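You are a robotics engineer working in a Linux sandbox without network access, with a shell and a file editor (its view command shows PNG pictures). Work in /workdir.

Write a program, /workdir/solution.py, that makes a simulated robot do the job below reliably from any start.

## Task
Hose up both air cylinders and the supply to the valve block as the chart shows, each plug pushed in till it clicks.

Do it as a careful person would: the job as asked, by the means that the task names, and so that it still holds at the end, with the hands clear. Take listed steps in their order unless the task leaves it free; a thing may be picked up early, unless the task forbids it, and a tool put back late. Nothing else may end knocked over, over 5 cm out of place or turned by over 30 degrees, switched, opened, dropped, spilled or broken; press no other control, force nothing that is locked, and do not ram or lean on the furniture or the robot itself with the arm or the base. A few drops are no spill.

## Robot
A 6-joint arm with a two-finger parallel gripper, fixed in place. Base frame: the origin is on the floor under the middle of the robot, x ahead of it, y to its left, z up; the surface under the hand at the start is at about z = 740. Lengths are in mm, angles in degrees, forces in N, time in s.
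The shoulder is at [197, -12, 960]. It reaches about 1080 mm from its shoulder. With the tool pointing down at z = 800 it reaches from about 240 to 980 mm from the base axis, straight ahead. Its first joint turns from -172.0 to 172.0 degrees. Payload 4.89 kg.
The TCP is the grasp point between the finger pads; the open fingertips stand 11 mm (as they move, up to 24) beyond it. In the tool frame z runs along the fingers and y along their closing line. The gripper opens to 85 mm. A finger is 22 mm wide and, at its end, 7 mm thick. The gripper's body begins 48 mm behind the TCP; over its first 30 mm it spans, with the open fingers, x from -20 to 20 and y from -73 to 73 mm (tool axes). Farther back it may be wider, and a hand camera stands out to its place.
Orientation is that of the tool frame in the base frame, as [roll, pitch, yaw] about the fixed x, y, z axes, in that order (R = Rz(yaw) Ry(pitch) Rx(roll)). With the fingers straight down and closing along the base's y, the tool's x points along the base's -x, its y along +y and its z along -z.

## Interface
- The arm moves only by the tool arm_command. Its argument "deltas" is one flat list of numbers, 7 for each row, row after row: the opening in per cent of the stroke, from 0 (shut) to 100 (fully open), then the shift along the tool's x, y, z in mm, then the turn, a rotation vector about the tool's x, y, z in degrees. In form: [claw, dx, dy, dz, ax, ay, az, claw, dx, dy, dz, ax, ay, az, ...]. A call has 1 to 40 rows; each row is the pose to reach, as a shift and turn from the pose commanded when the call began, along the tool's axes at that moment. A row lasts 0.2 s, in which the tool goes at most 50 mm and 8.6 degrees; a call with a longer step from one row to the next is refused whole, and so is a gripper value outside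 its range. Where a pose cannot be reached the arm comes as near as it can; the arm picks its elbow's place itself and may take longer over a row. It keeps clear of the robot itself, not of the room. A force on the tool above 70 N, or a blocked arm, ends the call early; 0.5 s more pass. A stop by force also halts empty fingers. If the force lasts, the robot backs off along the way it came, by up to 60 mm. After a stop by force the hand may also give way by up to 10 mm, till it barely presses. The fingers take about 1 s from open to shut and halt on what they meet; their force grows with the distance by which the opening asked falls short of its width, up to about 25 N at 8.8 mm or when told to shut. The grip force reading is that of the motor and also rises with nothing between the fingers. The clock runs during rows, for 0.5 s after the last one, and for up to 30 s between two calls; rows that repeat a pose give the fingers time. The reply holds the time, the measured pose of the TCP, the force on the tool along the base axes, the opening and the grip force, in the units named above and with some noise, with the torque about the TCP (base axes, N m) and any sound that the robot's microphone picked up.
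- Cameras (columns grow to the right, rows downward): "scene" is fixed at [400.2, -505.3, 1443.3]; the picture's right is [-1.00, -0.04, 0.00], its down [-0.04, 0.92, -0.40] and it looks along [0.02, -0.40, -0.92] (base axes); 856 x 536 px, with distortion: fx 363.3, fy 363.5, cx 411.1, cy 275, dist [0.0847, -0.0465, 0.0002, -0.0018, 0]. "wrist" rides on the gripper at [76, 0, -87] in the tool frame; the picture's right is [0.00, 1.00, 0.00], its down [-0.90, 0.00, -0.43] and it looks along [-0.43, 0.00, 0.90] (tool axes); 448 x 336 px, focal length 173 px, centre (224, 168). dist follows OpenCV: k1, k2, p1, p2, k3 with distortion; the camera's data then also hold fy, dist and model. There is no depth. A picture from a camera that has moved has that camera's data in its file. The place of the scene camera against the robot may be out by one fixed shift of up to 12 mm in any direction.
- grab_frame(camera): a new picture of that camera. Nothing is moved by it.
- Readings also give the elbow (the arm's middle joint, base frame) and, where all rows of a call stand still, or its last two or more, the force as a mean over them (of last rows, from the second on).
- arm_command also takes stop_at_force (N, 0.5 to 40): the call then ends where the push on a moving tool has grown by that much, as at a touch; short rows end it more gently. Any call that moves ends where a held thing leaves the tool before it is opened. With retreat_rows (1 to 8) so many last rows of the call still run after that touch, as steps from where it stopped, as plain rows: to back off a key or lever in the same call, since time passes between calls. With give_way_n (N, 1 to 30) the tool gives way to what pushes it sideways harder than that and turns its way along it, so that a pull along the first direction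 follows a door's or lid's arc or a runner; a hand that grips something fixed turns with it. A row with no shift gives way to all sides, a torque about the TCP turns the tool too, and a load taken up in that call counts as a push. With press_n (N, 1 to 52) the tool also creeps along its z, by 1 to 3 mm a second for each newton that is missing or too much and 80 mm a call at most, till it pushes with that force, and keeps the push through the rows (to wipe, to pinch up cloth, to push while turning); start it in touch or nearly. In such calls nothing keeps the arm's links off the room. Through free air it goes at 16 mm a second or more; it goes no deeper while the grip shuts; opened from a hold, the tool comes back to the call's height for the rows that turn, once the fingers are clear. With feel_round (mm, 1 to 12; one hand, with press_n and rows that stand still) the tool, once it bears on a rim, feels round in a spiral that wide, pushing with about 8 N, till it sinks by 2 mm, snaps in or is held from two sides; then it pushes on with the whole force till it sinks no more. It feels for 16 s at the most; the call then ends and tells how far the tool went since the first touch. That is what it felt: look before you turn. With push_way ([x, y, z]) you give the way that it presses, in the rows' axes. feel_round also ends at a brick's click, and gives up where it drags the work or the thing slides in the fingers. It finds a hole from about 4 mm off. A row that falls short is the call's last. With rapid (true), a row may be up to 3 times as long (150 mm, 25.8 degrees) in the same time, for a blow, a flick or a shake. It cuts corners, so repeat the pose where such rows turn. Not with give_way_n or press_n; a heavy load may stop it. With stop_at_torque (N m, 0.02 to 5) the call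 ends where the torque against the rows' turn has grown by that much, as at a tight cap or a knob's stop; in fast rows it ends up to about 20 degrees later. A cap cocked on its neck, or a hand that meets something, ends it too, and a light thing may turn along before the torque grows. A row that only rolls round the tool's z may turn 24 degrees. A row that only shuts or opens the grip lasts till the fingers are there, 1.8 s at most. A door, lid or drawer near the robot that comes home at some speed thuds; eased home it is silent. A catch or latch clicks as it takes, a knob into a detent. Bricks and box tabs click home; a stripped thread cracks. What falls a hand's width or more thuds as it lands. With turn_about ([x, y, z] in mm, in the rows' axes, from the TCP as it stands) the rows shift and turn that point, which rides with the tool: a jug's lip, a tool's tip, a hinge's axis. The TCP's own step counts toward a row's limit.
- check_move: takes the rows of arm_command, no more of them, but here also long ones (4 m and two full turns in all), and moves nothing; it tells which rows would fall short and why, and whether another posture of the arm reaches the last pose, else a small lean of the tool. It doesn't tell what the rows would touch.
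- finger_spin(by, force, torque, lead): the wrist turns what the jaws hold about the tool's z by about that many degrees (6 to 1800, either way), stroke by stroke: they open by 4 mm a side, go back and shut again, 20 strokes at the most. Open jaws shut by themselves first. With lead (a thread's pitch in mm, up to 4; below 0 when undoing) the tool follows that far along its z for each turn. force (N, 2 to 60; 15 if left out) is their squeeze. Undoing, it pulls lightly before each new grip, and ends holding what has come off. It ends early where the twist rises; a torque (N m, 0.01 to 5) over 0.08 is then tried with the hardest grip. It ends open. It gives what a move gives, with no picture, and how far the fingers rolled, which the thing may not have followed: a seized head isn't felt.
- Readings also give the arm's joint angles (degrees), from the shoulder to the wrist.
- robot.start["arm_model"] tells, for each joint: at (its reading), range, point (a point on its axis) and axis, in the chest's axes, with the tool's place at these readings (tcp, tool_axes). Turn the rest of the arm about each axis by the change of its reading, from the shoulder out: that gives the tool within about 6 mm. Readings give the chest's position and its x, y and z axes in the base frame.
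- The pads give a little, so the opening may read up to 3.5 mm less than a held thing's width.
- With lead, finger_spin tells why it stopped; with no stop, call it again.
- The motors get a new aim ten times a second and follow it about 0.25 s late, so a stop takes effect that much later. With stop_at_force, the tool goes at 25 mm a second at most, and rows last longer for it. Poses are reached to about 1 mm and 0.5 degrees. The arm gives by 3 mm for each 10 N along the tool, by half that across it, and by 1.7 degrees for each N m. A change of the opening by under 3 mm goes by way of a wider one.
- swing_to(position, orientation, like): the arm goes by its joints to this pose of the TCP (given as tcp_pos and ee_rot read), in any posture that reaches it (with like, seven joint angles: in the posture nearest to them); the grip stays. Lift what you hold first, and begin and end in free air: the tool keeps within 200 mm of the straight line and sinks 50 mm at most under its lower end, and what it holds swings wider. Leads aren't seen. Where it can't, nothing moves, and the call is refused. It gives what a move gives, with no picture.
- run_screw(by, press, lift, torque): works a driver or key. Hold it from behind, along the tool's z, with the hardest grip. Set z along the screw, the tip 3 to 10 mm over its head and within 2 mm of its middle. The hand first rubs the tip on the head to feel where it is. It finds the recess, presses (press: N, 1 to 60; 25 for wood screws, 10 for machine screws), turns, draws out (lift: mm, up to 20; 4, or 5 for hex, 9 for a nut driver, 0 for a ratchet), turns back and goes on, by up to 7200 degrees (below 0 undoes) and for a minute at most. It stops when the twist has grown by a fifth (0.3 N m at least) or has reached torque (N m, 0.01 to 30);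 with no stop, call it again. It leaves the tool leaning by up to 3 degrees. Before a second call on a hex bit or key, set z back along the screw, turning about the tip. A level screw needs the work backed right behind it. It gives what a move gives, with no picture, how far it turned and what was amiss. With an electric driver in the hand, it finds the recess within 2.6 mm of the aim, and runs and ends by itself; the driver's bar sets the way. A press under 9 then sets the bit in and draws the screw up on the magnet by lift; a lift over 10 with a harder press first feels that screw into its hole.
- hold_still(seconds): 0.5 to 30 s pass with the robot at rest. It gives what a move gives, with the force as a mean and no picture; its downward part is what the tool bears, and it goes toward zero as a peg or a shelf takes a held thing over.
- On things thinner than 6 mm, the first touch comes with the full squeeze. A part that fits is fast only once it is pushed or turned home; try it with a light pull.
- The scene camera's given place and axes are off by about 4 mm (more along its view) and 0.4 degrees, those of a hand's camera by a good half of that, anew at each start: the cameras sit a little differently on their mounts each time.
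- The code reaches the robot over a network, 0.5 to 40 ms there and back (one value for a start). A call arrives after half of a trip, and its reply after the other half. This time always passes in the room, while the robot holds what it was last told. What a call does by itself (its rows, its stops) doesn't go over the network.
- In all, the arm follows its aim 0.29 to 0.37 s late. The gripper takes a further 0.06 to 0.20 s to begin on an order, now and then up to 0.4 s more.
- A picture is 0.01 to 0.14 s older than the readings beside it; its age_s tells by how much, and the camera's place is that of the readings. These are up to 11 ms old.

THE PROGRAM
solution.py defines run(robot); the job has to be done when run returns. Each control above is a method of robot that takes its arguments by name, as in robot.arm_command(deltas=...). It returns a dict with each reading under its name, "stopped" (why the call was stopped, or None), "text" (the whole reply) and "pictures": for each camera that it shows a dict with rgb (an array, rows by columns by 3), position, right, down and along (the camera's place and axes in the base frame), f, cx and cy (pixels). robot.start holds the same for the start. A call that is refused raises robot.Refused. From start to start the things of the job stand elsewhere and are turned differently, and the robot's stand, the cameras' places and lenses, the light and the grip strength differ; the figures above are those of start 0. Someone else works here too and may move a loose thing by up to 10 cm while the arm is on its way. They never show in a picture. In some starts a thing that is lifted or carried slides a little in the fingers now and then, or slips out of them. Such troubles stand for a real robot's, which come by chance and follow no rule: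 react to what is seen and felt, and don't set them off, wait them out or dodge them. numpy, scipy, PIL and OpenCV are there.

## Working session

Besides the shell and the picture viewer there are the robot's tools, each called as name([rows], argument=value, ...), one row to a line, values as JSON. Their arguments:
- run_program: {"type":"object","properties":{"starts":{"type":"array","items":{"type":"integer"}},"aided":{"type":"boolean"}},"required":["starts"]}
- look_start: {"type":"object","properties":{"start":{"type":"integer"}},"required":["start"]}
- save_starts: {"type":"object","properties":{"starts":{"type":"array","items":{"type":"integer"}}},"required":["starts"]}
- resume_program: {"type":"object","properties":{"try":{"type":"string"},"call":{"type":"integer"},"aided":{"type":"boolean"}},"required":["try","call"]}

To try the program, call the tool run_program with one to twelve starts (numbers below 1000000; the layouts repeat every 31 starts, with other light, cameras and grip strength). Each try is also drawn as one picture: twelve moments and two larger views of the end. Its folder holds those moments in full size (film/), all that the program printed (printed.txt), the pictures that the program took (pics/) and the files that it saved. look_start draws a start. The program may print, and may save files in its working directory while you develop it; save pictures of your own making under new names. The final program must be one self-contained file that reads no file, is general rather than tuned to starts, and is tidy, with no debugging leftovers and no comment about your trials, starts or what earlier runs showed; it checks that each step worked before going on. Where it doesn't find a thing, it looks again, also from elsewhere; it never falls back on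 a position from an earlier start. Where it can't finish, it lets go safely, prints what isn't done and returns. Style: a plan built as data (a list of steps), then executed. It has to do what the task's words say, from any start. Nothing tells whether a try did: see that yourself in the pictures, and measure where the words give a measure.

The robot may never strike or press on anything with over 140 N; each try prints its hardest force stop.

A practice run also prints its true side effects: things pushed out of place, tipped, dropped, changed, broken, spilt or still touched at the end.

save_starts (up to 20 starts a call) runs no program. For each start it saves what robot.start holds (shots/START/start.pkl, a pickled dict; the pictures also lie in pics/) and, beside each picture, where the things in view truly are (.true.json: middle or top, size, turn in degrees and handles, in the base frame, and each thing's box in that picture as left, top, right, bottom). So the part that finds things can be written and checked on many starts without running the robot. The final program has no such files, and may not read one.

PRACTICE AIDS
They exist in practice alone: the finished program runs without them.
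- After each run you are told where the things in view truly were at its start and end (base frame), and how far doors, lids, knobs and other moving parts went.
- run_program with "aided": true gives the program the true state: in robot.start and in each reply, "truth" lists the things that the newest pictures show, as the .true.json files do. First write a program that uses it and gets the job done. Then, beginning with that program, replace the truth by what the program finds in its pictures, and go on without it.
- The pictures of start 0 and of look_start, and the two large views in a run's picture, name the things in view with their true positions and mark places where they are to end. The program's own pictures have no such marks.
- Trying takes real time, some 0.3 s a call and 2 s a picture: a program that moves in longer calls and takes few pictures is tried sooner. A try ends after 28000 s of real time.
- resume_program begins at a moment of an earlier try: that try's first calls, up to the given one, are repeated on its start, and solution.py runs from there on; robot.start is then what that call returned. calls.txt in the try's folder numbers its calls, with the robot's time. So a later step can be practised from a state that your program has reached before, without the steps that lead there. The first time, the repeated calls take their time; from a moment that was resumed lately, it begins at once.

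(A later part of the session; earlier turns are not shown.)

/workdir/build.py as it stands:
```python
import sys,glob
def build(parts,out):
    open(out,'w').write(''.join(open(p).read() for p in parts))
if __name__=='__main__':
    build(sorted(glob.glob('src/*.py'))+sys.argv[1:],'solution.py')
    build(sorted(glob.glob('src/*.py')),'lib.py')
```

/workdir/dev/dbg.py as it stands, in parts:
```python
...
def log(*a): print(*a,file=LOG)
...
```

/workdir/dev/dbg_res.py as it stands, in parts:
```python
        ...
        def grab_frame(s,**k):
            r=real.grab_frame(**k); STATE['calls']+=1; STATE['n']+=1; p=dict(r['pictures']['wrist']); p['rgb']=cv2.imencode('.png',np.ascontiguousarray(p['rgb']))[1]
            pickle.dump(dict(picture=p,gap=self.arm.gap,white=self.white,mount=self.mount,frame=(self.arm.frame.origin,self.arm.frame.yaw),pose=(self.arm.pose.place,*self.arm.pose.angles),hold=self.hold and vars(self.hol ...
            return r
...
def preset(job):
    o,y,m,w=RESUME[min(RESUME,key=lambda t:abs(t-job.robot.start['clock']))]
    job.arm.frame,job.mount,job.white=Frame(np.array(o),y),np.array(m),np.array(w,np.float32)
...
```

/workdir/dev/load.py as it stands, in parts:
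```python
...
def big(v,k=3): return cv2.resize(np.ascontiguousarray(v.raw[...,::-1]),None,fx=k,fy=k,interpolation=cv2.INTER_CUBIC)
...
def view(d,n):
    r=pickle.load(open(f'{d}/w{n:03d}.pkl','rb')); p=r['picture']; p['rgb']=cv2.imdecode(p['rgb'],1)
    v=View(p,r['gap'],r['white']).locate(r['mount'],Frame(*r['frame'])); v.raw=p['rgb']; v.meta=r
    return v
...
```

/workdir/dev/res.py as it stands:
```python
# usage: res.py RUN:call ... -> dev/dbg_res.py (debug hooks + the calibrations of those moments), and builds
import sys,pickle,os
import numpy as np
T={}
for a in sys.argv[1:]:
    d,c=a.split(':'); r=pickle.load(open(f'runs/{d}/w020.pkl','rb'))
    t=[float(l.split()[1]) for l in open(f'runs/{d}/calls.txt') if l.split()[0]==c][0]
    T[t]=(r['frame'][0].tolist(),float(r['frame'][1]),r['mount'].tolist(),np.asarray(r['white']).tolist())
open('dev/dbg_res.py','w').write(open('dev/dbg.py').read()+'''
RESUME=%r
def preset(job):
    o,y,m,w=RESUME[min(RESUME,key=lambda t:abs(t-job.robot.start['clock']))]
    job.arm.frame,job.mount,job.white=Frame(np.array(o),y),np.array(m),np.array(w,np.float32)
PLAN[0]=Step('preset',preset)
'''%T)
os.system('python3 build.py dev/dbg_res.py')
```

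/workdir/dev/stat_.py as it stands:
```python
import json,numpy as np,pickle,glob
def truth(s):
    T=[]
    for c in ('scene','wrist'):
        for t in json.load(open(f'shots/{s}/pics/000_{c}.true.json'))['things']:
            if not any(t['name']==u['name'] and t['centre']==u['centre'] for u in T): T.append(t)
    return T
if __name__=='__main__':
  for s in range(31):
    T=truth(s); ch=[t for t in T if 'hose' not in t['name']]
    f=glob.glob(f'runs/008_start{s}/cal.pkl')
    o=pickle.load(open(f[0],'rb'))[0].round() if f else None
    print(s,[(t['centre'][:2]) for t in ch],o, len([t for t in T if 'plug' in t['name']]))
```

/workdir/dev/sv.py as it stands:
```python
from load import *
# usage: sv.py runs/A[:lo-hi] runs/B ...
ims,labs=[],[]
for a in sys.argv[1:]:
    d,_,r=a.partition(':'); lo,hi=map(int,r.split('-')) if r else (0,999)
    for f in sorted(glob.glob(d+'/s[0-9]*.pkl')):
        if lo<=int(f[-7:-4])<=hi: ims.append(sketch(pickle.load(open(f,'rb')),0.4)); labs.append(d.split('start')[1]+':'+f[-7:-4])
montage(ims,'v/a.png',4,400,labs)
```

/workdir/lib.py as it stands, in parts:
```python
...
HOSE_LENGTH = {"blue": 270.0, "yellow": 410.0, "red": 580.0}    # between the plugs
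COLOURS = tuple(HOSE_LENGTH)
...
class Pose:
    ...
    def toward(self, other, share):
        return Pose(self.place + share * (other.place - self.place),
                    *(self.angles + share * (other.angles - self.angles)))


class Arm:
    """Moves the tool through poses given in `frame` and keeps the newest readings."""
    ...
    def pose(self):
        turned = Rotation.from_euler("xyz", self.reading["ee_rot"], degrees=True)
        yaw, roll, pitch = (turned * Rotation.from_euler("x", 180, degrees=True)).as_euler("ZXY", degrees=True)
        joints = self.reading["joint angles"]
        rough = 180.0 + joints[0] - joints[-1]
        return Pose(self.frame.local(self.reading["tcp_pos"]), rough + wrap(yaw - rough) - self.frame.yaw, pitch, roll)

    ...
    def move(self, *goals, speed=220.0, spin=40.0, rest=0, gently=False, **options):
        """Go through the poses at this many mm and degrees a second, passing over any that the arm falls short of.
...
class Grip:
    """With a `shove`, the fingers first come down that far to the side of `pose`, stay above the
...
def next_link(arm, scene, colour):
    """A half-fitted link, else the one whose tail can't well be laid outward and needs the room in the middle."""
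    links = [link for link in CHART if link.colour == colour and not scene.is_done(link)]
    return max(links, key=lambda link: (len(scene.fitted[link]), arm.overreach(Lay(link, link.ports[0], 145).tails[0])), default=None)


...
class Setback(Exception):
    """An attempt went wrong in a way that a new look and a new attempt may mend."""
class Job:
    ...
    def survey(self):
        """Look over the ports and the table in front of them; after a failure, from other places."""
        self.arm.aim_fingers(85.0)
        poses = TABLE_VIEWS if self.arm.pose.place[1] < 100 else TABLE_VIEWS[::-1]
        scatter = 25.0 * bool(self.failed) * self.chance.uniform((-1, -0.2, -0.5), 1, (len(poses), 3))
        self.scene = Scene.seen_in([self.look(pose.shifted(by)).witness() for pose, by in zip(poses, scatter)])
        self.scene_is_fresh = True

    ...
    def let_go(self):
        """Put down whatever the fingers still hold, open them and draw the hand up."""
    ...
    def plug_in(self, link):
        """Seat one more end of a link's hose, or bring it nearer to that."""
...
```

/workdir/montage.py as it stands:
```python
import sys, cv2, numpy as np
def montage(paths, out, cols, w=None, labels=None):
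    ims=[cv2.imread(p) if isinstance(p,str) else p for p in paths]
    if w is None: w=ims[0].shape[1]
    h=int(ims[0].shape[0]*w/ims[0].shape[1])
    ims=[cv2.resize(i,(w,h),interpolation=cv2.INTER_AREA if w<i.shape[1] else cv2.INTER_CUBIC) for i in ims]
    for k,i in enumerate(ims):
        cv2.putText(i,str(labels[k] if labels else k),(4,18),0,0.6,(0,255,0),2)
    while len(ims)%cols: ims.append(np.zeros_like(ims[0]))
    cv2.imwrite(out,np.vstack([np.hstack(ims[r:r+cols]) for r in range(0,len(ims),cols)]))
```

```bash
cd /workdir && grep -B22 -A8 "^! shift" runs/020_start163/log.txt | cut -c1-180; echo; grep -B10 -A8 "^! shift" runs/020_start171/log.txt | cut -c1-180; grep -B14 -A3 'second_end None' runs/020_start1{67,71,73}/log.txt | grep -E 'pick_first|survey None|Pose\[.*\[call' | cut -c1-250
```

```text
    [('y', 34.3, False)] {'b': 11.5, 'y': 11.8, 'r': 10.9} 9 8.1 8.5 8.2 9.2 9.8 10.0 9.4
> plug_in the yellow hose from valve B1 to cylinder B1 [call 494]
= pick_second_end Pick(Plug(yellow [ 241.8  300.1 -165. ] y0 r0.0 s0.00) valve B1 None lane None)
= plan_shift Shift(Grip(Pose[240.1 247.8  33.4][90.  0.  0.] gap 30 cost 0 shove 0) w6 to Pose[141.3 216.8  25.7][133.6   0.    0. ] run Pose[-16.8 252.3  25.7][180.   0.   0.])
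> shift Shift(Grip(Pose[240.1 247.8  33.4][90.  0.  0.] gap 30 cost 0 shove 0) w6 to Pose[141.3 216.8  25.7][133.6   0.    0. ] run Pose[-16.8 252.3  25.7][180.   0.   0.]) [call 4
    #495 t845 Pose[239.1 245.2 140.8][89.9  0.1 -0.4] F [ 0.5 -0.1 -0.5] gap 30.5   
> take Grip(Pose[240.1 247.8  33.4][90.  0.  0.] gap 30 cost 0 shove 0) 6.5 [call 495]
    #496 t847 Pose[238.6 250.   52.2][89.8 -0.1  0.1] F [ 0.8 -0.1  0.5] gap 30.5   
    #497 t848 Pose[240.  247.9  51.5][89.8 -0.1  0.1] F [-1.2 -0.2  0.4] gap 30.5   
    #498 t849 Pose[239.9 247.9  50.5][90.3 -0.1  0.1] F [-0.3  0.4  0.3] gap 30.5   
    #499 t850 Pose[240.4 248.8  31.9][89.8  0.1 -0.3] F [-0.7  1.2 -0.4] gap 30.5   {'stop_at_force': 6}
    #500 t851 Pose[240.6 248.8  33. ][89.8  0.3  0.4] F [-0.1 -0.2 -0.4] gap 30.5   
    #501 t852 Pose[240.6 248.7  33. ][89.8 -0.1  0.1] F [0.3 0.3 0.2] gap 4.9   
< take Pose[240.6 248.8  33. ][89.8  0.3  0.4] 
    #502 t858 Pose[140.9 213.7  40.6][133.8   0.    0.2] F [-1.2  1.2 -0.2] gap 4.9   {'stop_at_force': 7}
    #503 t859 Pose[142.1 216.2  29. ][133.8  -0.1   0.2] F [-0.3  0.2  1.4] gap 4.9 stopped in row 3: the force on the tool changed by as much as was asked; the commanded pose now 
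    #504 t861 Pose[142.1 216.3  29.1][133.8  -0.1   0.2] F [-0.2 -0.1  0.8] gap 29.5   
    #505 t869 Pose[-30.6 252.3  27.8][162.3   0.4  -0.5] F [ 4.3 -0.1  6.8] gap 29.8   {'stop_at_force': 12}
    #506 t869 Pose[-30.5 252.5  27.9][162.2   0.1   0.2] F [ 3.7 -0.4  9.7] gap 29.8   
    #507 t870 Pose[-30.4 252.7  27.4][162.3   0.1  -0.1] F [ 4.1  0.7 18.9] gap 30.6   
    #508 t872 Pose[-30.4 254.5  28. ][162.2  -0.3  -0.3] F [ 3.7  7.4 20.8] gap 5.1   
    #509 t875 Pose[-19.  251.4  27.5][180.1  -0.1   0.5] F [-0.5 -0.3  1.5] gap 5.1 stopped in row 15: the force on the tool changed by as much as was asked; the commanded pose now
! shift the hose is caught pics 158-157
! plug_in the hose is caught pics 158-157
> let_go [call 509]
    #510 t876 Pose[-19.  251.5  27.4][180.1  -0.1   0.5] F [ 0.5 -0.2  0.4] gap 19.9   
    #511 t878 Pose[-20.4 253.3 125. ][180.1  -0.1   0.5] F [ 0.2 -0.4  0.5] gap 19.9   
> survey [call 511]
< survey None pics 158-166
    [] {'b': 11.4, 'y': 11.2, 'r': 10.6} 11 8.4 8.4 8.2 9.2 10.1 9.9 9.0
> plug_in the yellow hose from valve B1 to cylinder B1 [call 529]

    #311 t558 Pose[-242.2  268.3   43.4][ 97. -10.   0.] F [ 0.2  0.2 -0.1] gap 29.9   
    #312 t559 Pose[-242.   271.5   25.8][ 97. -10.   0.] F [ 0.6 -0.8 -0.6] gap 29.9   {'stop_at_force': 6}
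    #313 t561 Pose[-241.9  271.5   25.9][ 97. -10.   0.] F [ 0.2 -0.3  0.1] gap 4.9   
< take Pose[-242.   271.5   25.8][ 97. -10.   0.] 
    #314 t567 Pose[-114.8  231.7   40.9][40.7  0.  -0. ] F [-0.7  0.1 -0.3] gap 4.9   {'stop_at_force': 7}
    #315 t569 Pose[-115.2  230.2   29.5][40.2 -0.1 -0. ] F [0.2 1.  4.5] gap 4.9 stopped in row 3: the force on the tool changed by as much as was asked; the commanded pose now lie
    #316 t570 Pose[-115.2  230.3   29.6][40.3 -0.1 -0. ] F [-0.1  0.1  0.7] gap 30.3   
    #317 t577 Pose[ 39.8 251.9  25.2][17.   0.3  0. ] F [-4.7 -1.7  4.2] gap 31.0   {'stop_at_force': 12}
    #318 t579 Pose[ 40.2 252.6  29.2][16.9  0.5  0.1] F [-3.9  0.2  9.4] gap 5.2   
    #319 t583 Pose[ 18.5 251.1  29.6][ 0.2 -0.2  0.2] F [0.1 0.2 2.1] gap 5.2 stopped in row 18: the force on the tool changed by as much as was asked; the commanded pose now lies 
! shift the hose is caught pics 101-100
! plug_in the hose is caught pics 101-100
> let_go [call 319]
    #320 t584 Pose[ 18.5 251.1  29.7][ 0.2 -0.2  0.2] F [0.  0.2 0.5] gap 19.9   
    #321 t586 Pose[ 17.4 250.3 124.6][ 0.2 -0.3  0.1] F [ 0.3 -0.4 -0.8] gap 19.9   
> survey [call 321]
< survey None pics 101-109
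    [] {'b': 11.7, 'y': 8.0, 'r': 11.3} 10 9.1 10.0 8.9 8.8 9.5
> plug_in the yellow hose from valve B2 to cylinder B2 [call 339]
runs/020_start167/log.txt-< survey None pics 138-146
runs/020_start171/log.txt-< survey None pics 83-91
runs/020_start173/log.txt-< survey None pics 100-108
```

```bash
cd /workdir && awk '/^= pick/{buf=""} {buf=buf"\n"substr($0,1,170)} /did not go in/{print buf; exit}' runs/020_start174/log.txt | grep -v '^[<>] check_hold' | head -90
```

```text
= pick_second_end Pick(Plug(yellow [-111.8  174.4    8.1] y10 r-1.4 s0.98) valve B1 Grip(Pose[-100.   176.5   24.7][10.  0.  0.] gap 23 cost 6 shove 0) lane None)
> look_closely Plug(yellow [-111.8  174.4    8.1] y10 r-1.4 s0.98) Grip(Pose[-100.   176.5   24.7][10.  0.  0.] gap 23 cost 6 shove 0) [call 272]
< look_closely Plug(yellow [-111.3  174.1    7.5] y10 r0.0 s0.99) pics 84-86
> take Grip(Pose[-99.5 176.1  24.7][9.8 0.  0. ] gap 23 cost 8 shove 0) 15.0 [call 278]
    #279 t520 Pose[-101.   176.    43.4][10.  -0.1 -0.1] F [ 0.   0.2 -0.2] gap 23.2   
    #280 t521 Pose[-99.5 176.1  42.2][ 9.9 -0.1 -0.1] F [-0.1  0.4  0.3] gap 23.2   
    #281 t523 Pose[-99.2 175.   24.7][ 9.4  0.4 -0.1] F [ 0.2  0.8 -0.3] gap 23.2   {'stop_at_force': 6}
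    #282 t524 Pose[-99.2 176.   24.7][10.  -0.1  0.4] F [-0.5  0.7 -0.1] gap 23.2   
    #283 t525 Pose[-99.2 176.   24.8][10.  -0.1  0.4] F [ 0.3 -0.   0. ] gap 14.9   
< take Pose[-99.2 176.   24.7][10.  -0.1  0.4] 
> bring_round Plug(yellow [238.  10.  47.] y90 r0.0 s1.00) Pose[34.  23.3 64.2][90.  -0.1  0. ] [call 283]
    #284 t534 Pose[ 16.5 119.4 110.5][77.6 -0.1 -0. ] F [-0.3 -0.2  0. ] gap 14.9   {'stop_at_force': 7}
    #285 t535 Pose[ 33.9 109.9 110.3][89.9 -0.1  0.1] F [0.  0.  0.4] gap 14.9   {'stop_at_force': 7}
    hold [-4.9  0.  17.2]
> push_home valve B1 0 [call 286]
    #287 t539 Pose[33.9 49.2 67.1][89.9 -0.1  0. ] F [-0.3 -0.5  0.2] gap 14.9   
    #288 t540 Pose[33.7 35.3 64.3][89.9 -0.1  0. ] F [-0.1  0.3 -0.4] gap 14.9   
    #289 t542 Pose[34.5 28.8 62. ][90.4 -1.  -0.1] F [ 1.2 17.9 -0.3] gap 14.9   
    #290 t544 Pose[34.5 30.  63.3][90.2 -0.1 -0.2] F [ 0.4  0.2 -1.8] gap 14.9   
    #291 t547 Pose[33.3 35.9 64.6][90.2  0.1 -0.2] F [ 0.6 -0.2 -0.1] gap 14.9   
    hold [-4.4  0.  17.2]
    #293 t548 Pose[34.6 34.7 64.5][89.6 -3.   0.4] F [-0.4 -0.4 -0.9] gap 14.9   
    #294 t549 Pose[34.5 34.4 63.5][90.1 -3.1 -0.1] F [ 0.1  0.1 -0.3] gap 14.9   
    #295 t552 Pose[34.7 27.8 62.8][90.2 -4.  -0.1] F [ 0.2 15.7  0.2] gap 14.9   
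    #296 t553 Pose[34.3 28.8 63.9][90.2 -3.2 -0.2] F [ 3.  -0.5  0. ] gap 14.9   
    #297 t556 Pose[33.2 33.9 63.2][90.1 -3.1 -0.1] F [-0.2  0.5 -0.3] gap 14.9   
    hold [-2.9  0.  17.2]
    #299 t557 Pose[34.6 34.1 65.9][89.7 -0.1  0.3] F [ 0.7 -0.   0.2] gap 14.9   
    #300 t558 Pose[34.4 34.1 65.8][89.7 -0.2  0.3] F [ 0.6  0.3 -0.1] gap 14.9   
    #301 t561 Pose[34.5 27.9 63.6][90.3 -1.3  0.2] F [-0.1 19.6  0.1] gap 14.9   
    #302 t562 Pose[34.1 29.3 65.3][90.3 -0.2 -0.1] F [ 4.  -2.  -0.7] gap 14.9   
    #303 t566 Pose[33.5 34.7 66. ][89.6 -0.2  0.1] F [-0.3  0.7 -0.6] gap 14.9   
    hold [-3.9  0.  17.2]
    #305 t566 Pose[33.8 33.  63.7][90.2 -5.8  0.1] F [ 0.5  0.7 -1.3] gap 14.9   
    #306 t569 Pose[35.2 31.3 59.4][90.4 -7.7  0.2] F [-0.7 29.2  0.2] gap 14.9   
    #307 t570 Pose[34.  32.  62.9][90.2 -5.8  0.1] F [ 0.5 -0.4 -0.5] gap 14.9   
    #308 t574 Pose[34.7 33.1 62.9][89.7 -6.3  0.2] F [ 1.   0.1 -0.8] gap 14.9   
    hold [-2.1  0.  17.2]
    #310 t575 Pose[35.8 33.8 64.5][90.1  0.2 -0.5] F [-0.1 -0.4 -0.4] gap 14.9   
    #311 t576 Pose[35.1 32.7 63.9][90.1 -0.2  0.1] F [-0.6  0.5 -1.3] gap 14.9   
    #312 t578 Pose[35.3 27.9 62.6][90.2 -1.4  0.2] F [-1.1 22.6  1.1] gap 14.9   
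    #313 t580 Pose[34.9 29.5 64.5][90.1 -0.2  0.1] F [ 0.4 -0.8  0.1] gap 14.9   
    #314 t583 Pose[35.4 33.4 63.9][90.1 -0.2  0.1] F [ 0.6 -0.2  0. ] gap 14.9   
    hold [-3.4  0.  17.2]
    #316 t584 Pose[32.3 34.5 63.9][90.1 -0.2  0.1] F [-0.3  0.2  0.1] gap 14.9   
    #317 t587 Pose[34.3 28.3 62.6][90.4 -0.9 -0.3] F [ 4.2 18.5  2.2] gap 14.9   
    #318 t588 Pose[33.7 29.5 64. ][90.2 -0.1 -0.4] F [5.5 0.5 0.8] gap 14.9   
    #319 t592 Pose[31.1 34.8 63.8][89.6 -0.1  0.3] F [ 1.   2.7 -0.2] gap 14.9   
    hold [-3.4  0.  17.2]
    #321 t593 Pose[34.1 33.8 66.9][90.1 -0.1  0.3] F [ 0.6 -0.4 -0.6] gap 14.9   
    #322 t595 Pose[34.8 25.8 66.6][90.2 -0.9  0.3] F [ 0.5 13.7  0.9] gap 14.9   
    #323 t596 Pose[34.8 26.1 67.5][90.2  0.   0.2] F [ 1.2 -3.9 -1.7] gap 14.3   
    #324 t600 Pose[33.5 35.4 67.3][89.8  0.  -0.1] F [-0.3 -0.5 -0.4] gap 14.3   
    hold [-3.1  0.  17.2]
    #326 t601 Pose[34.6 31.3 62.8][89.9 -9.2 -0.2] F [-0.8 -0.3 -0.8] gap 14.3   
    #327 t604 Pose[34.6 29.5 59.8][ 90.1 -11.   -0.1] F [ 1.1 27.3 -0.2] gap 14.3   
    #328 t605 Pose[33.6 30.7 62. ][89.9 -9.3 -0.2] F [0.3 2.5 0. ] gap 14.3   
    #329 t608 Pose[34.8 30.8 61.9][90.2 -9.1  0.1] F [-0.4  0.  -0.5] gap 14.3   
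    hold [-2.4  0.  17.2]
! push_home the plug did not go in pics 88-95
```

```bash
cd /workdir && cat > dev/lanes.py <<'E'
import sys,re
for d in sys.argv[1:]:
    cur=None
    for l in open(d+'/log.txt'):
        m=re.match(r'> draw_out_and_lay Pick\(Plug\((\w+) .*?\) (\w+ \w+) Grip.*lane (\d+)',l)
        if m: cur=m.groups()
        if l.startswith('= pick_first'): cur=None
        if l.startswith('= pick_second') and cur:
            m=re.search(r'Plug\(\w+ \[(.*?)\] y(\S+)',l)
            print(cur[0],cur[1],cur[2],d[-3:],m and m.groups(),'' if 'Grip' in l else 'NOGRIP'); cur=None
E
python3 dev/lanes.py runs/020_* | sort; python3 dev/sv.py runs/020_start163:120-150 runs/020_start167:125-140 runs/020_start171:70-85 runs/020_start173:85-101
```

```text
blue cylinder A1 230 157 ('-30.4 256.2   8.1', '324') 
blue cylinder A1 230 164 ('-22.1 262.9   7.8', '323') 
blue cylinder A1 230 173 ('-21.6 265.1   7.9', '323') 
blue cylinder A2 190 170 (' 50.9 223.6   7.7', '200') 
blue cylinder A2 190 174 (' 52.9 222.9   8. ', '202') 
blue cylinder A2 200 172 (' 44.6 234.    7.7', '205') 
blue cylinder A2 220 167 (' 44.3 237.9   8.2', '208') 
blue cylinder A2 220 171 (' 34.9 250.1   7.9', '213') 
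blue cylinder A2 230 157 (' 15.2 267.    8.1', '220') 
blue cylinder A2 230 164 (' 27.2 258.5   7.8', '217') 
blue cylinder A2 230 168 (' 24.5 262.2   7.9', '217') 
blue cylinder A2 230 173 (' 27.2 256.3   8.5', '214') 
blue valve A1 160 163 ('267.7 216.6   7.5', '199') 
blue valve A1 160 169 ('284.  189.    7.8', '191') 
blue valve A1 200 170 ('256.3 233.2   8. ', '206') 
blue valve A1 200 172 ('256.3 232.8   7.6', '205') 
blue valve A1 200 174 ('250.  242.8   7.5', '210') 
blue valve A1 220 160 ('256.4 244.    8. ', '208') 
blue valve A1 220 167 ('244.7 246.    7.8', '210') 
blue valve A1 220 168 ('116.6 321.8  -2.6', '262') NOGRIP
blue valve A1 230 171 ('234.2 259.1   8. ', '216') 
blue valve A2 140 160 ('-253.8  235.8    7.5', '333') 
blue valve A2 230 163 ('-225.3  266.6    7.5', '320') 
blue valve A2 230 169 ('-233.1  262.2    8. ', '323') 
red supply P 210 157 ('-157.9  223.2    7.8', '1') 
red supply P 210 160 ('-161.4  189.7    7.6', '5') 
red supply P 210 163 ('-157.   209.4    7.5', '3') 
red supply P 210 164 ('-158.6  199.8    7.7', '5') NOGRIP
red supply P 210 167 None NOGRIP
red supply P 210 168 ('-156.8  214.3    7.7', '2') 
red supply P 210 169 ('-148.7  218.1    8.1', '3') 
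red supply P 210 171 ('-158.   212.     7.8', '3') 
red supply P 210 172 ('-162.4  190.8    7.5', '5') NOGRIP
red supply P 210 173 ('-161.6  189.8    7.8', '7') NOGRIP
red supply P 210 174 ('-158.1  211.8    7.5', '2') 
red supply P 230 170 ('-140.2  266.5    8.6', '-5') 
yellow cylinder B1 170 169 ('-112.4  194.9    7.5', '3') 
yellow cylinder B1 180 170 ('-113.6  189.6    8.1', '4') 
yellow cylinder B1 200 167 ('-100.1  227.8    7.9', '-3') 
yellow cylinder B1 200 174 ('-111.8  174.4    8.1', '10') 
yellow cylinder B1 210 160 ('-96.4 236.3   8. ', '355') 
yellow cylinder B1 210 168 ('-100.6  223.     7.9', '-2') 
yellow cylinder B1 210 171 ('-112.5  214.1    8. ', '-5') 
yellow cylinder B1 210 173 None NOGRIP
yellow cylinder B1 230 157 ('-95.2 246.1   7.9', '354') 
yellow cylinder B1 230 163 None NOGRIP
yellow cylinder B1 230 164 ('-74.6 297.8   7.9', '340') 
yellow cylinder B2 170 157 ('107.6 199.2   8.2', '178') 
yellow cylinder B2 170 163 ('107.6 205.5   7.7', '181') 
yellow cylinder B2 170 168 ('110.5 162.3   8.3', '169') 
yellow cylinder B2 180 160 ('110.6 185.7   8.1', '173') 
yellow cylinder B2 180 172 ('108.6 204.7   7.9', '179') 
yellow cylinder B2 190 164 ('130.5 189.9   8.6', '169') NOGRIP
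yellow cylinder B2 190 167 ('107.1 207.    7.7', '179') 
yellow cylinder B2 210 171 None NOGRIP
yellow cylinder B2 210 174 ('103.5 212.4   8.2', '181') 
yellow cylinder B2 230 173 (' 93.  248.6   8. ', '188') 
yellow valve B1 150 172 ('373.8 226.1   8.4', '183') 
yellow valve B2 110 169 ('-378.   110.5    7.4', '25') 
yellow valve B2 140 170 ('-380.4  130.2    7.4', '19') 
```

View /workdir/v/a.png

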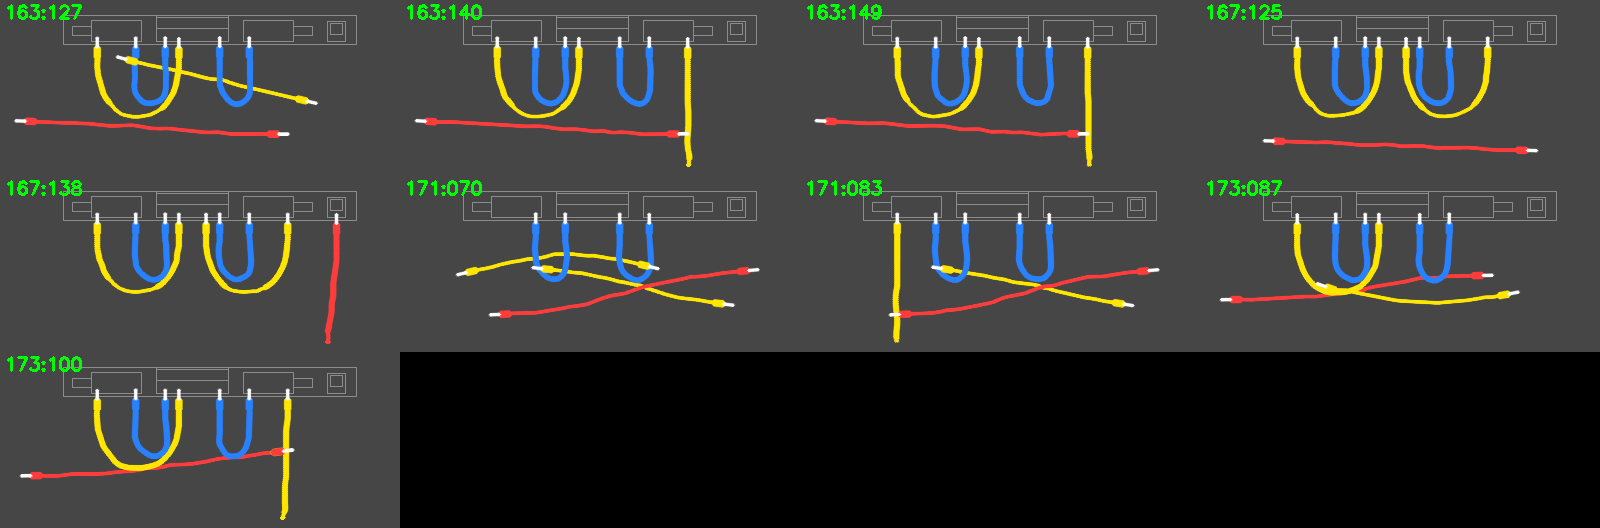

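```bash
cd /workdir && cat > dev/mv.py <<'E'
from load import *
ims=[];L=[]
for a in sys.argv[3:]:
    d,n=a.split(':'); ims.append(big(view('runs/'+d,int(n)),2)); L.append(a[-7:])
montage(ims,'v/b.png',int(sys.argv[1]),int(sys.argv[2]),L)
E
python3 dev/mv.py 4 400 020_start163:139 020_start167:137 020_start171:82 020_start173:99 020_start163:140 020_start167:138 020_start171:83 020_start173:100; awk '/^> draw_out_and_lay.*red/{f=1} f{print substr($0,1,130)} /^> survey/{if(f)exit}' runs/020_start167/log.txt
```

```text
> draw_out_and_lay Pick(Plug(red [335.1 264.7   7.8] y182 r-3.6 s0.99) supply P Grip(Pose[323.1 264.9  24.7][182.   0.   0.] gap 3
    #437 t780 Pose[318.5 217.9 385.6][181.7   2.5   1.5] F [ 0.1 -0.4 -0.5] gap 14.8   
    #438 t785 Pose[174.2 201.9 676.1][182.1  19.5  14.1] F [-1.6  0.8 -0.4] gap 14.8   
    #439 t790 Pose[-126.5  212.3  674.8][179.8  -0.1   0.3] F [-0.2 -0.7  0.2] gap 14.8   
    #440 t797 Pose[217.  210.4 470.8][180.2   0.   -0.1] F [ 0.3 -0.9 -0.1] gap 14.8   
    #441 t804 Pose[410.8 211.8  90.4][180.2   0.   -0.1] F [-0.6  0.8  0.4] gap 14.8   
    #442 t809 Pose[356.5  73.7  89.5][ 89.9  -0.1 -10. ] F [ 0.4  0.7 -0.4] gap 14.8   
> check_hold [call 442]
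< check_hold None pics 137-137
    hold [-12.1   0.   17.2]
> push_home supply P -10 [call 443]
    #444 t812 Pose[356.8  56.9  67.8][ 89.9  -0.1 -10. ] F [ 0.4  0.7 -0.2] gap 14.8   
    #445 t814 Pose[356.9  41.6  62.6][ 89.8  -0.2 -10. ] F [ 0.   0.2 -0.5] gap 14.8   
    #446 t815 Pose[357.3  43.1  63.6][ 89.9   0.3 -10.3] F [-0.7  0.7  0.2] gap 14.8   
    #447 t817 Pose[357.1  32.3  63.8][ 89.8  -0.1 -10.2] F [-2.6  5.  -2.2] gap 14.8   
> press Pose[357.   23.1  63.9][ 90.   0. -10.] [call 447]
    #448 t819 Pose[357.2  28.5  63.7][ 89.9  -0.1 -10.2] F [-1.6  4.4 -1.6] gap 14.8   
    #449 t820 Pose[357.4  26.6  63.7][ 89.7  -0.2 -10.1] F [-5.1 10.8  1.1] gap 14.8   
    #450 t822 Pose[357.5  22.9  63.8][90.  -0.3 -9.7] F [-4.4 11.  -1.1] gap 14.8  ['heard: snap'] 
    #451 t823 Pose[357.5  23.   63.6][90.   0.2 -9.9] F [-2.1  0.  -2.9] gap 14.8   
    #452 t824 Pose[357.4  23.1  63.4][ 90.2   0.5 -10. ] F [ 0.5 -7.  -3. ] gap 14.8   
    #453 t826 Pose[357.5  23.   63.6][90.   0.2 -9.9] F [-3.3  2.5 -2.4] gap 14.8   
< press True 
< plug_in None pics 134-137
> let_go [call 453]
    #454 t828 Pose[357.5  23.   63.7][90.   0.1 -9.9] F [-0.2 -0.1 -0.2] gap 26.6   
    #455 t829 Pose[346.7  21.7 125.3][90.   0.1 -9.9] F [-0.6  0.6  0.5] gap 26.6   
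> survey [call 455]
```

View /workdir/v/b.png

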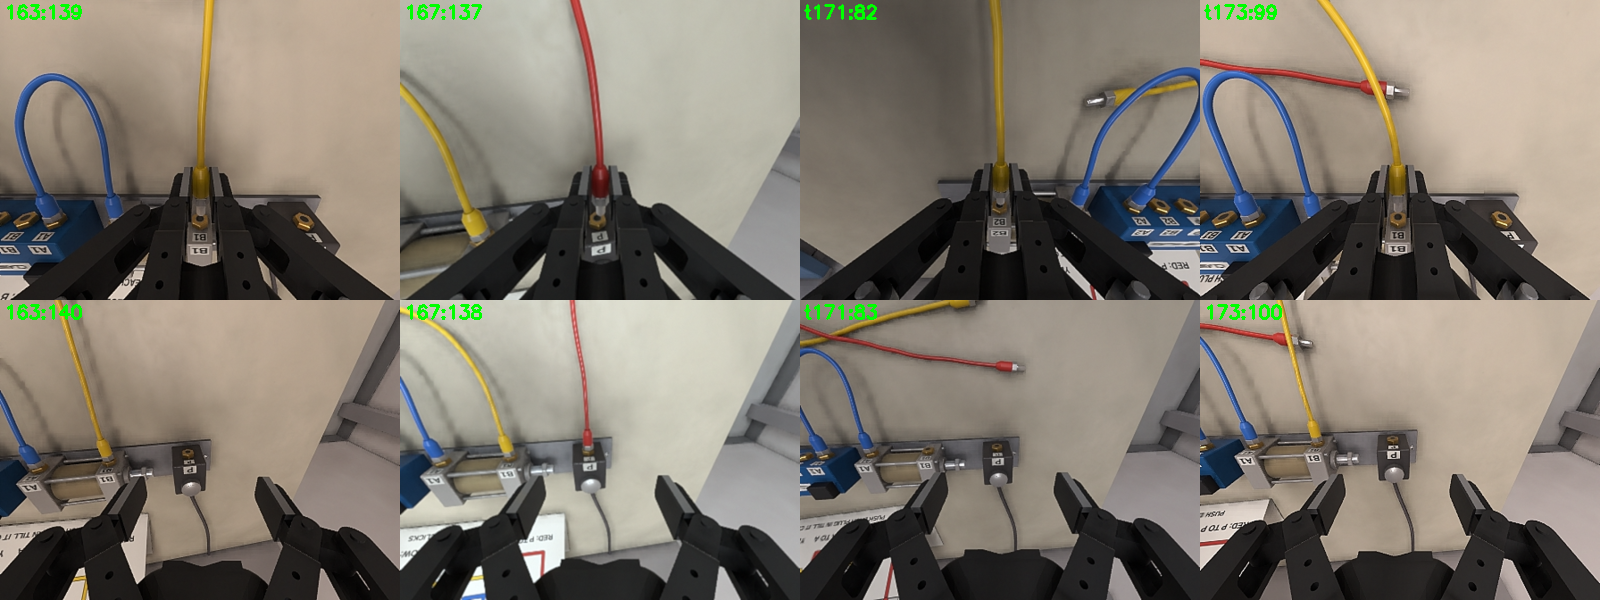

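```bash
cd /workdir && grep -E '^> (survey|draw_out)' runs/020_start171/log.txt | cut -c1-200 | sed -n 7,12p; grep -E '^> (survey|draw_out)' runs/020_start163/log.txt | cut -c1-200 | sed -n 16,22p; awk '/^> draw_out_and_lay.*yellow/{f=1} f{print substr($0,1,130)} /^> check_hold/{if(f)exit}' runs/020_start171/log.txt;  awk '/^> draw_out_and_lay.*yellow.*lane 230/{f++} f==2{print substr($0,1,130)} /^> check_hold/{if(f==2)exit}' runs/020_start163/log.txt
```

```text
> survey [call 179]
> survey [call 222]
> draw_out_and_lay Pick(Plug(yellow [-312.8  129.9    7.3] y347 r-0.0 s0.98) cylinder B2 Grip(Pose[-297.7  126.4   26.2][-12.9  10.    0. ] gap 39 cost 20 shove 0) lane 210) Pose[-238.    26.6   66.5]
> survey [call 271]
> survey [call 289]
> survey [call 321]
> survey [call 458]
> survey [call 476]
> survey [call 511]
> survey [call 559]
> survey [call 588]
> draw_out_and_lay Pick(Plug(red [  4.5 170.7   7.3] y198 r-0.1 s0.98) supply P Grip(Pose[ -7.3 167.6  24.7][198.4   0.    0. ] gap 39 cost 0 shove 0) lane 210) Pose[354.3  22.6  62.8][ 90.   -0.3 -20
> survey [call 646]
> draw_out_and_lay Pick(Plug(yellow [-312.8  129.9    7.3] y347 r-0.0 s0.98) cylinder B2 Grip(Pose[-297.7  126.4   26.2][-12.9  10
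    #252 t446 Pose[-292.3  125.9  214.1][-12.5  10.5   0.1] F [-0.6 -0.1  0.3] gap 14.9   {'stop_at_force': 7}
    #253 t454 Pose[-291.9  122.1  409.8][-12.5  10.5   0.1] F [ 0.3  0.4 -0.4] gap 14.9   {'stop_at_force': 7}
    #254 t461 Pose[-179.3  125.5  504.2][-12.5  10.5   0.1] F [-0.1  1.  -1. ] gap 14.9   {'stop_at_force': 7}
    #255 t466 Pose[ 76.9 209.7 507.2][-0.4 10.2 -0.1] F [ 0.1 -0.1 -0.7] gap 14.9   
    #256 t471 Pose[-142.5  209.8  348.9][ 0.1 10.3  0. ] F [ 0.3  1.3 -1.2] gap 14.9   
    #257 t476 Pose[-288.   207.4   90.2][-0.  10.8  0. ] F [ 0.3 -0.2  0.6] gap 14.9   
    #258 t481 Pose[-237.8   78.3   90.2][90.3 10.3 -0.2] F [1.1 1.  0. ] gap 14.9   
> check_hold [call 258]
> draw_out_and_lay Pick(Plug(yellow [284.5 141.2   7.5] y193 r-0.4 s0.98) cylinder B1 Grip(Pose[272.1 138.9  24.7][193.8   0.    0
    #437 t740 Pose[271.4 139.5 218.9][193.7  -0.5   0.1] F [-1.4 -0.7 -0.4] gap 14.9   {'stop_at_force': 7}
    #438 t748 Pose[261.6 143.6 414.6][194.1   3.8   3.8] F [ 0.2 -0.6 -0.7] gap 14.9   {'stop_at_force': 7}
    #439 t755 Pose[150.6 140.7 504.4][194.   -0.2   0.1] F [ 1.2 -0.2 -1. ] gap 14.9   {'stop_at_force': 7}
    #440 t759 Pose[-76.7 231.2 505.3][179.7  -0.3   0.1] F [-1.4 -0.1 -0.2] gap 14.9   
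    #441 t764 Pose[141.9 230.  349.2][180.2  -0.3   0. ] F [ 0.1 -0.4 -0.3] gap 14.9   
    #442 t769 Pose[287.7 229.9  88.8][180.2  -0.3   0. ] F [-0.1 -0.   0.2] gap 14.9   
    #443 t774 Pose[238.6  73.3  90.4][90.1 -0.3  0.2] F [0.4 0.  0.4] gap 14.9   
> check_hold [call 443]
```

```bash
cd /workdir && python3 dev/res.py 020_start171:222 020_start167:408 020_start163:407 >/dev/null; grep -E '^> survey' runs/020_start167/log.txt | sed -n 11,12p;  grep -E '^> survey' runs/020_start163/log.txt | sed -n 11,12p; cat > dev/exp2.py <<'E'

def run(robot):
    job=Job(robot); preset(job); arm=job.arm; job.survey()
    link=next(filter(None,(next_link(arm,job.scene,c) for c in COLOURS)))
    s0=Arm.send; K=[0]
    def send(self,rows,**o):
        if not job.hold: return s0(self,rows,**o)
        r=s0(self,rows,**o)
        for k in range(5 if abs(self.pose.place[2]-HOSE_LENGTH[link.colour]-95)<8 else 1):
            p=robot.grab_frame(camera='scene')['pictures']['scene']; K[0]+=1
            cv2.imwrite('sn%02d.png'%K[0],np.ascontiguousarray(p['rgb'][...,::-1])); log('snap',K[0]); time.sleep(0.3)
        return r
    Arm.send=send
    def stop(*a): raise Setback('stop')
    Job.push_home=stop
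    try: job.plug_in(link)
    except Setback as e: print(e)
E
python3 build.py dev/dbg_res.py dev/exp2.py
```

```text
> survey [call 455]
> survey [call 473]
> survey [call 458]
> survey [call 476]
```

resume_program(try="020_start171", call=222)

```text
start 171: the program ran to its end; ended at 486 s after 52 calls; force stops 0; side effects: ca yellow2 hose b is still touched; picture: runs/021_start171/film.png
truly, at the start (base frame, mm): red air hose middle [479.0, -445.0, 745.0]; red hose plug middle [788.0, -502.0, 747.0], turned -8.0 degrees; red hose plug middle [170.0, -392.0, 747.0], turned 9.0 degrees; yellow air hose middle [502.0, -464.0, 744.0]; yellow hose plug middle [727.0, -418.0, 747.0], turned 4.0 degrees; yellow hose plug middle [276.0, -506.0, 747.0], turned 3.0 degrees; yellow air hose middle [314.0, -543.0, 744.0]; yellow hose plug middle [539.0, -589.0, 747.0], turned -7.0 degrees; yellow hose plug middle [88.0, -497.0, 747.0], turned -9.0 degrees; blue air hose middle [501.0, -601.0, 744.0]; blue hose plug middle [661.0, -603.0, 747.0], turned -1.0 degrees; blue hose plug middle [341.0, -600.0, 747.0], turned 0.0 degrees; blue air hose middle [267.0, -456.0, 744.0]; blue hose plug middle [427.0, -458.0, 747.0], turned -1.0 degrees; blue hose plug middle [107.0, -455.0, 747.0], turned 0.0 degrees
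truly, at the end (base frame, mm): red air hose middle [479.0, -445.0, 745.0]; red hose plug middle [788.0, -502.0, 747.0], turned -8.0 degrees; red hose plug middle [170.0, -392.0, 747.0], turned 10.0 degrees; yellow air hose middle [501.0, -463.0, 744.0]; yellow hose plug middle [727.0, -418.0, 748.0], turned -74.0 degrees; yellow hose plug middle [275.0, -506.0, 748.0], turned 92.0 degrees; yellow air hose middle [162.0, -369.0, 727.0]; yellow hose plug middle [163.0, -272.0, 542.0], turned -90.0 degrees; yellow hose plug middle [163.0, -563.0, 811.0], turned 14.0 degrees; blue air hose middle [507.0, -530.0, 779.0]; blue hose plug middle [468.0, -618.0, 787.0], turned -128.0 degrees; blue hose plug middle [542.0, -617.0, 787.0], turned 29.0 degrees; blue air hose middle [297.0, -530.0, 780.0]; blue hose plug middle [332.0, -617.0, 787.0], turned 29.0 degrees; blue hose plug middle [258.0, -618.0, 787.0], turned 115.0 degrees; hose chart middle [370.0, -917.0, 873.0], turned -175.0 degrees
stop
```

```bash
cd /workdir && grep -E 'snap|#' runs/021_start171/log.txt | cut -c1-80 | tail -20; python3 - <<'E'
import cv2,glob
from montage import montage
F=sorted(glob.glob('runs/021_start171/sn*.png'))
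montage([cv2.imread(f)[100:480,200:700] for f in F],'v/b.png',4,450,[f[-6:-4] for f in F])
E
```

```text
    #31 t454 Pose[-287.7  121.4  414.6][-13.6  10.    0.1] F [ 0.8  0.9 -0.9] ga
snap 2
    #32 t462 Pose[-177.7  128.4  504.4][-13.6  10.    0.1] F [-1.1  0.6 -0.4] ga
snap 3
snap 4
snap 5
snap 6
snap 7
    #33 t468 Pose[ 76.9 211.2 504.6][-0.2  9.9 -0.4] F [-0.3 -0.4 -1.6] gap 15.0
snap 8
snap 9
snap 10
snap 11
snap 12
    #34 t475 Pose[-143.   209.4  348.9][0.3 9.9 0.2] F [-0.6 -0.4 -0.6] gap 15.0
snap 13
    #35 t480 Pose[-288.1  207.2   90. ][ 0.4 10.   0. ] F [ 0.1  0.1 -0.6] gap 1
snap 14
    #36 t485 Pose[-237.4   77.4   90.1][89.7  9.8 -0. ] F [-0.2  0.3 -0.2] gap 1
snap 15
```

View /workdir/v/b.png

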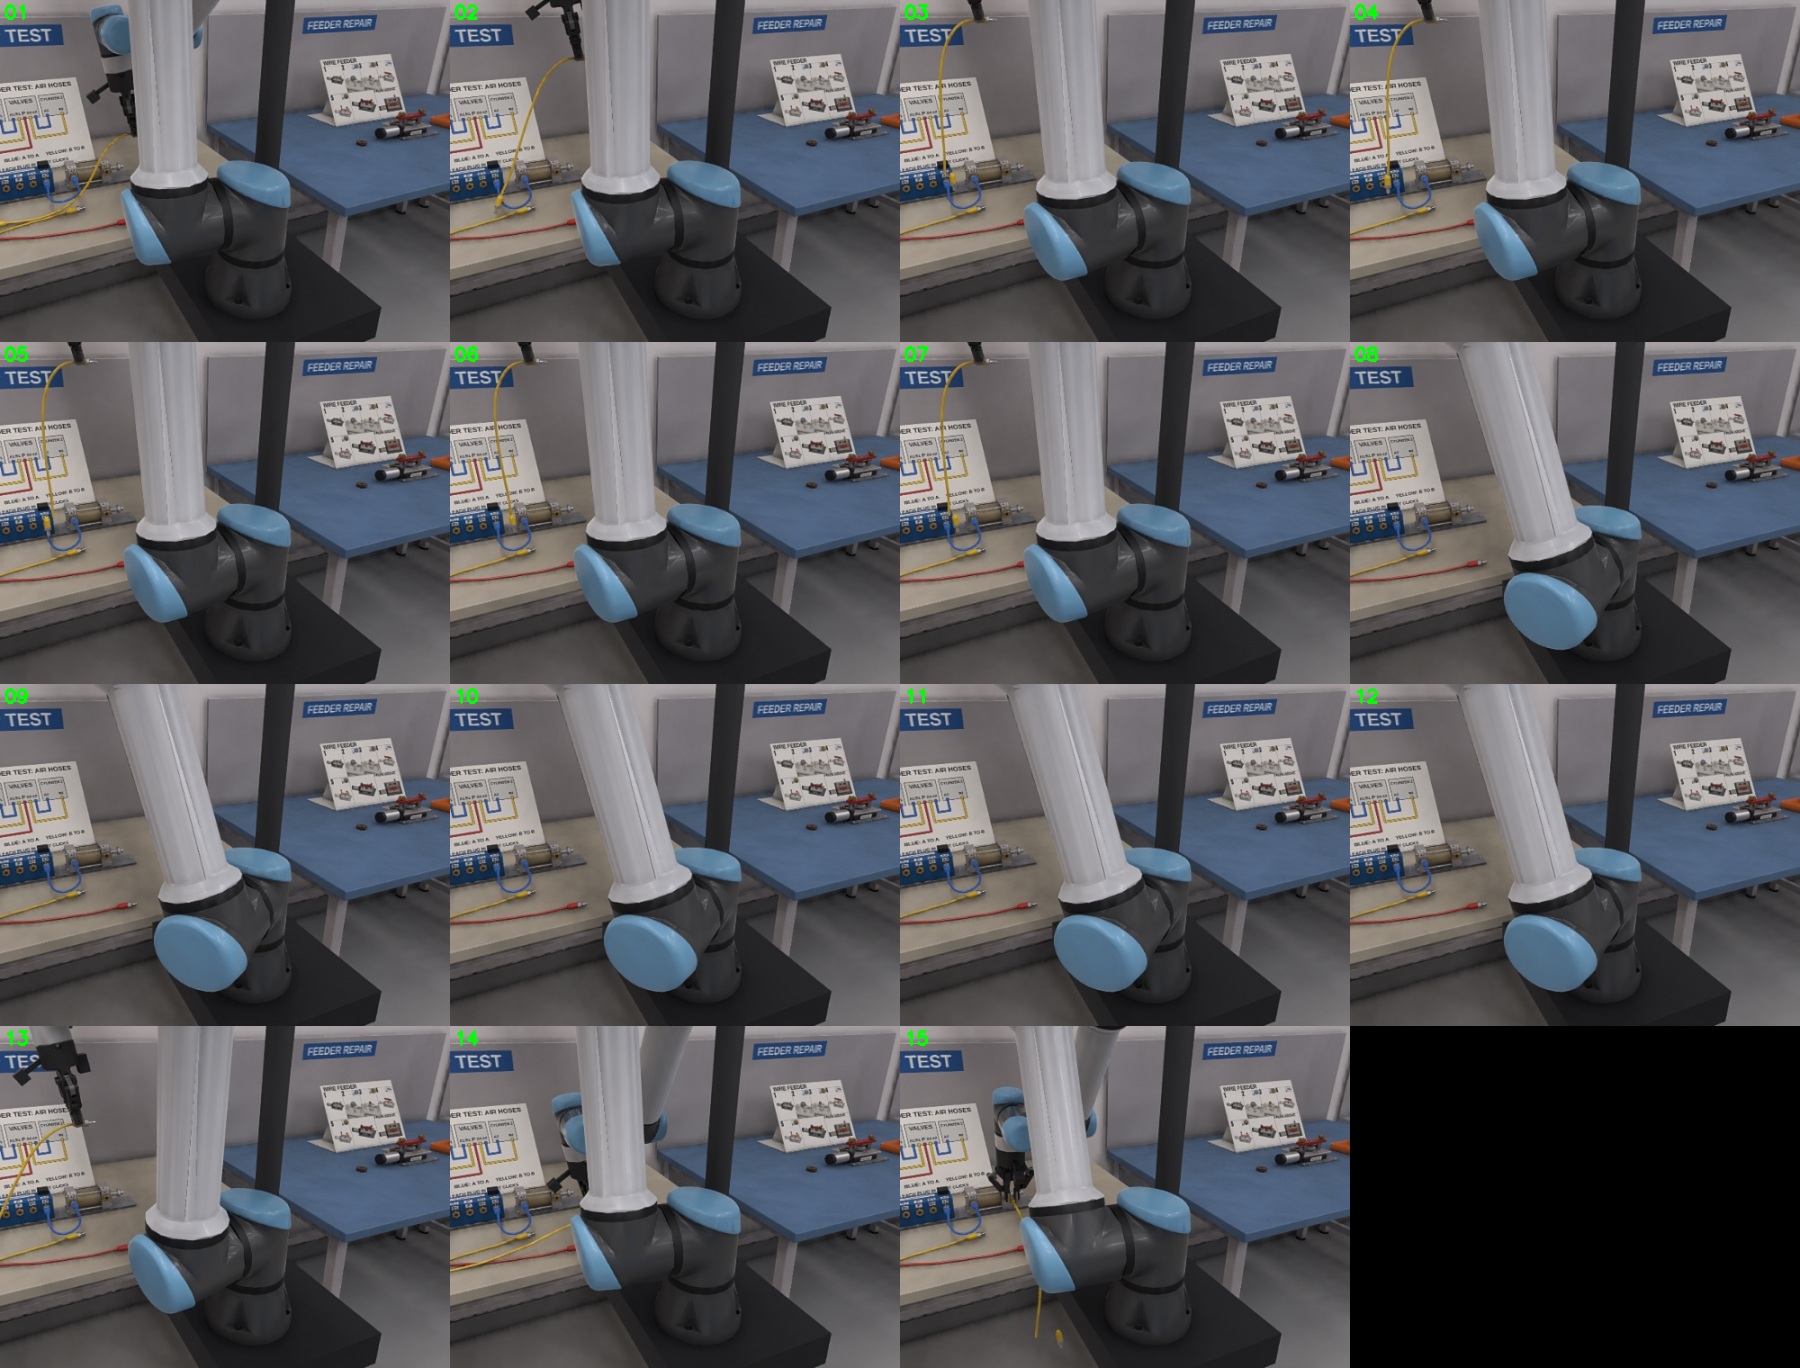

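```bash
cd /workdir && python3 - <<'E'
import cv2,glob
from montage import montage
F=sorted(glob.glob('runs/021_start171/sn*.png'))[7:]
montage([cv2.imread(f)[220:460,20:360] for f in F],'v/b.png',4,400,[f[-6:-4] for f in F])
E
```

```text
(no output)
```

View /workdir/v/b.png

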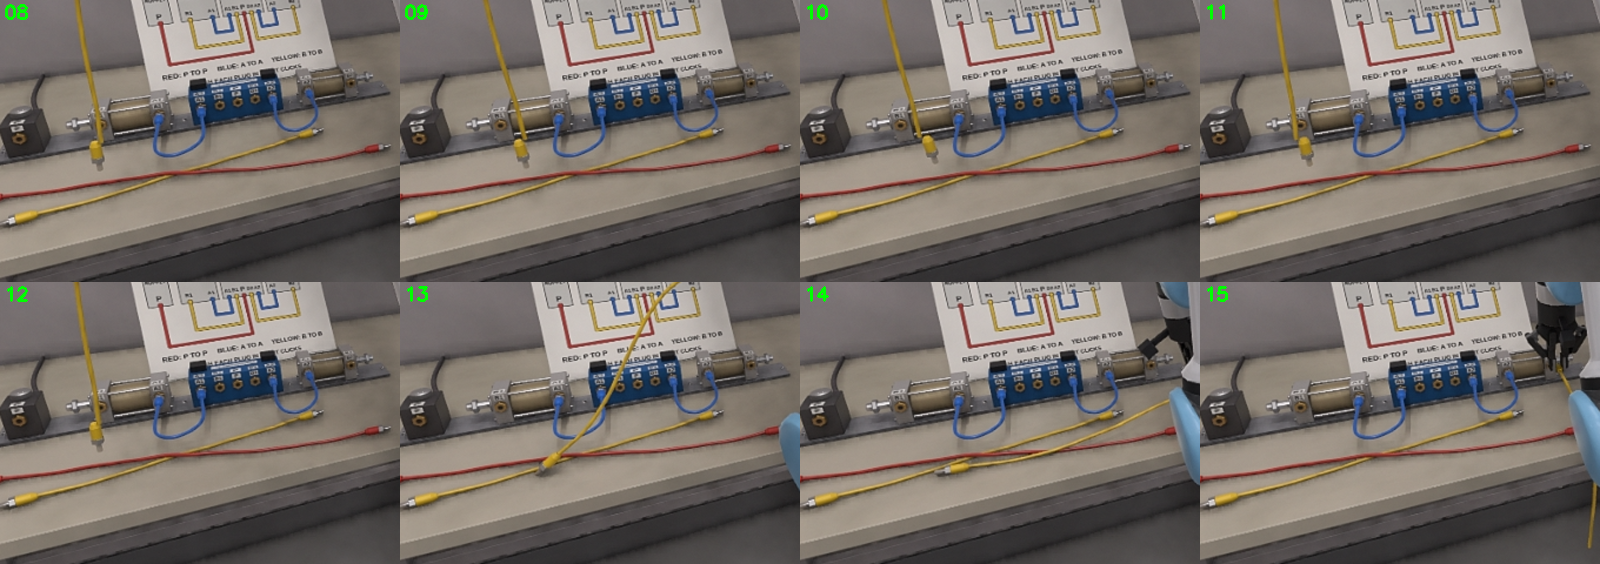

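```bash
cd /workdir && cat > dev/exp3.py <<'E'

def run(robot):
    job=Job(robot); preset(job); arm=job.arm; job.survey()
    link=next(filter(None,(next_link(arm,job.scene,c) for c in COLOURS)))
    c0=Job.carry; done=[]
    def snap():
        p=robot.grab_frame(camera='scene')['pictures']['scene']; done.append(1)
        cv2.imwrite('sn%02d.png'%len(done),np.ascontiguousarray(p['rgb'][...,::-1]))
    def carry(self,*p,**k):
        if k.get('speed')==80 and not done:
            snap(); a=arm.pose; b=p[0]
            for q in VARIANT(a,b): arm.move(q,speed=SPEED,spin=SPIN); snap()
        else: c0(self,*p,**k)
    Job.carry=carry
    try: job.plug_in(link)
    except Setback as e: print(e)
    job.let_go(); snap(); robot.hold_still(seconds=20); snap()
VARIANT=lambda a,b:[a.toward(b,s) for s in (.25,.5,.7,.85,1)]
SPEED,SPIN=20,8
E
python3 build.py dev/dbg_res.py dev/exp3.py; cat > dev/snv.py <<'E'
import cv2,glob,sys; sys.path.insert(0,'.')
from montage import montage
F=sorted(glob.glob(sys.argv[1]+'/sn*.png'))
montage([cv2.imread(f)[240:480,20:420] for f in F],'v/b.png',4,400,[f[-6:-4] for f in F])
E
```

```text
(no output)
```

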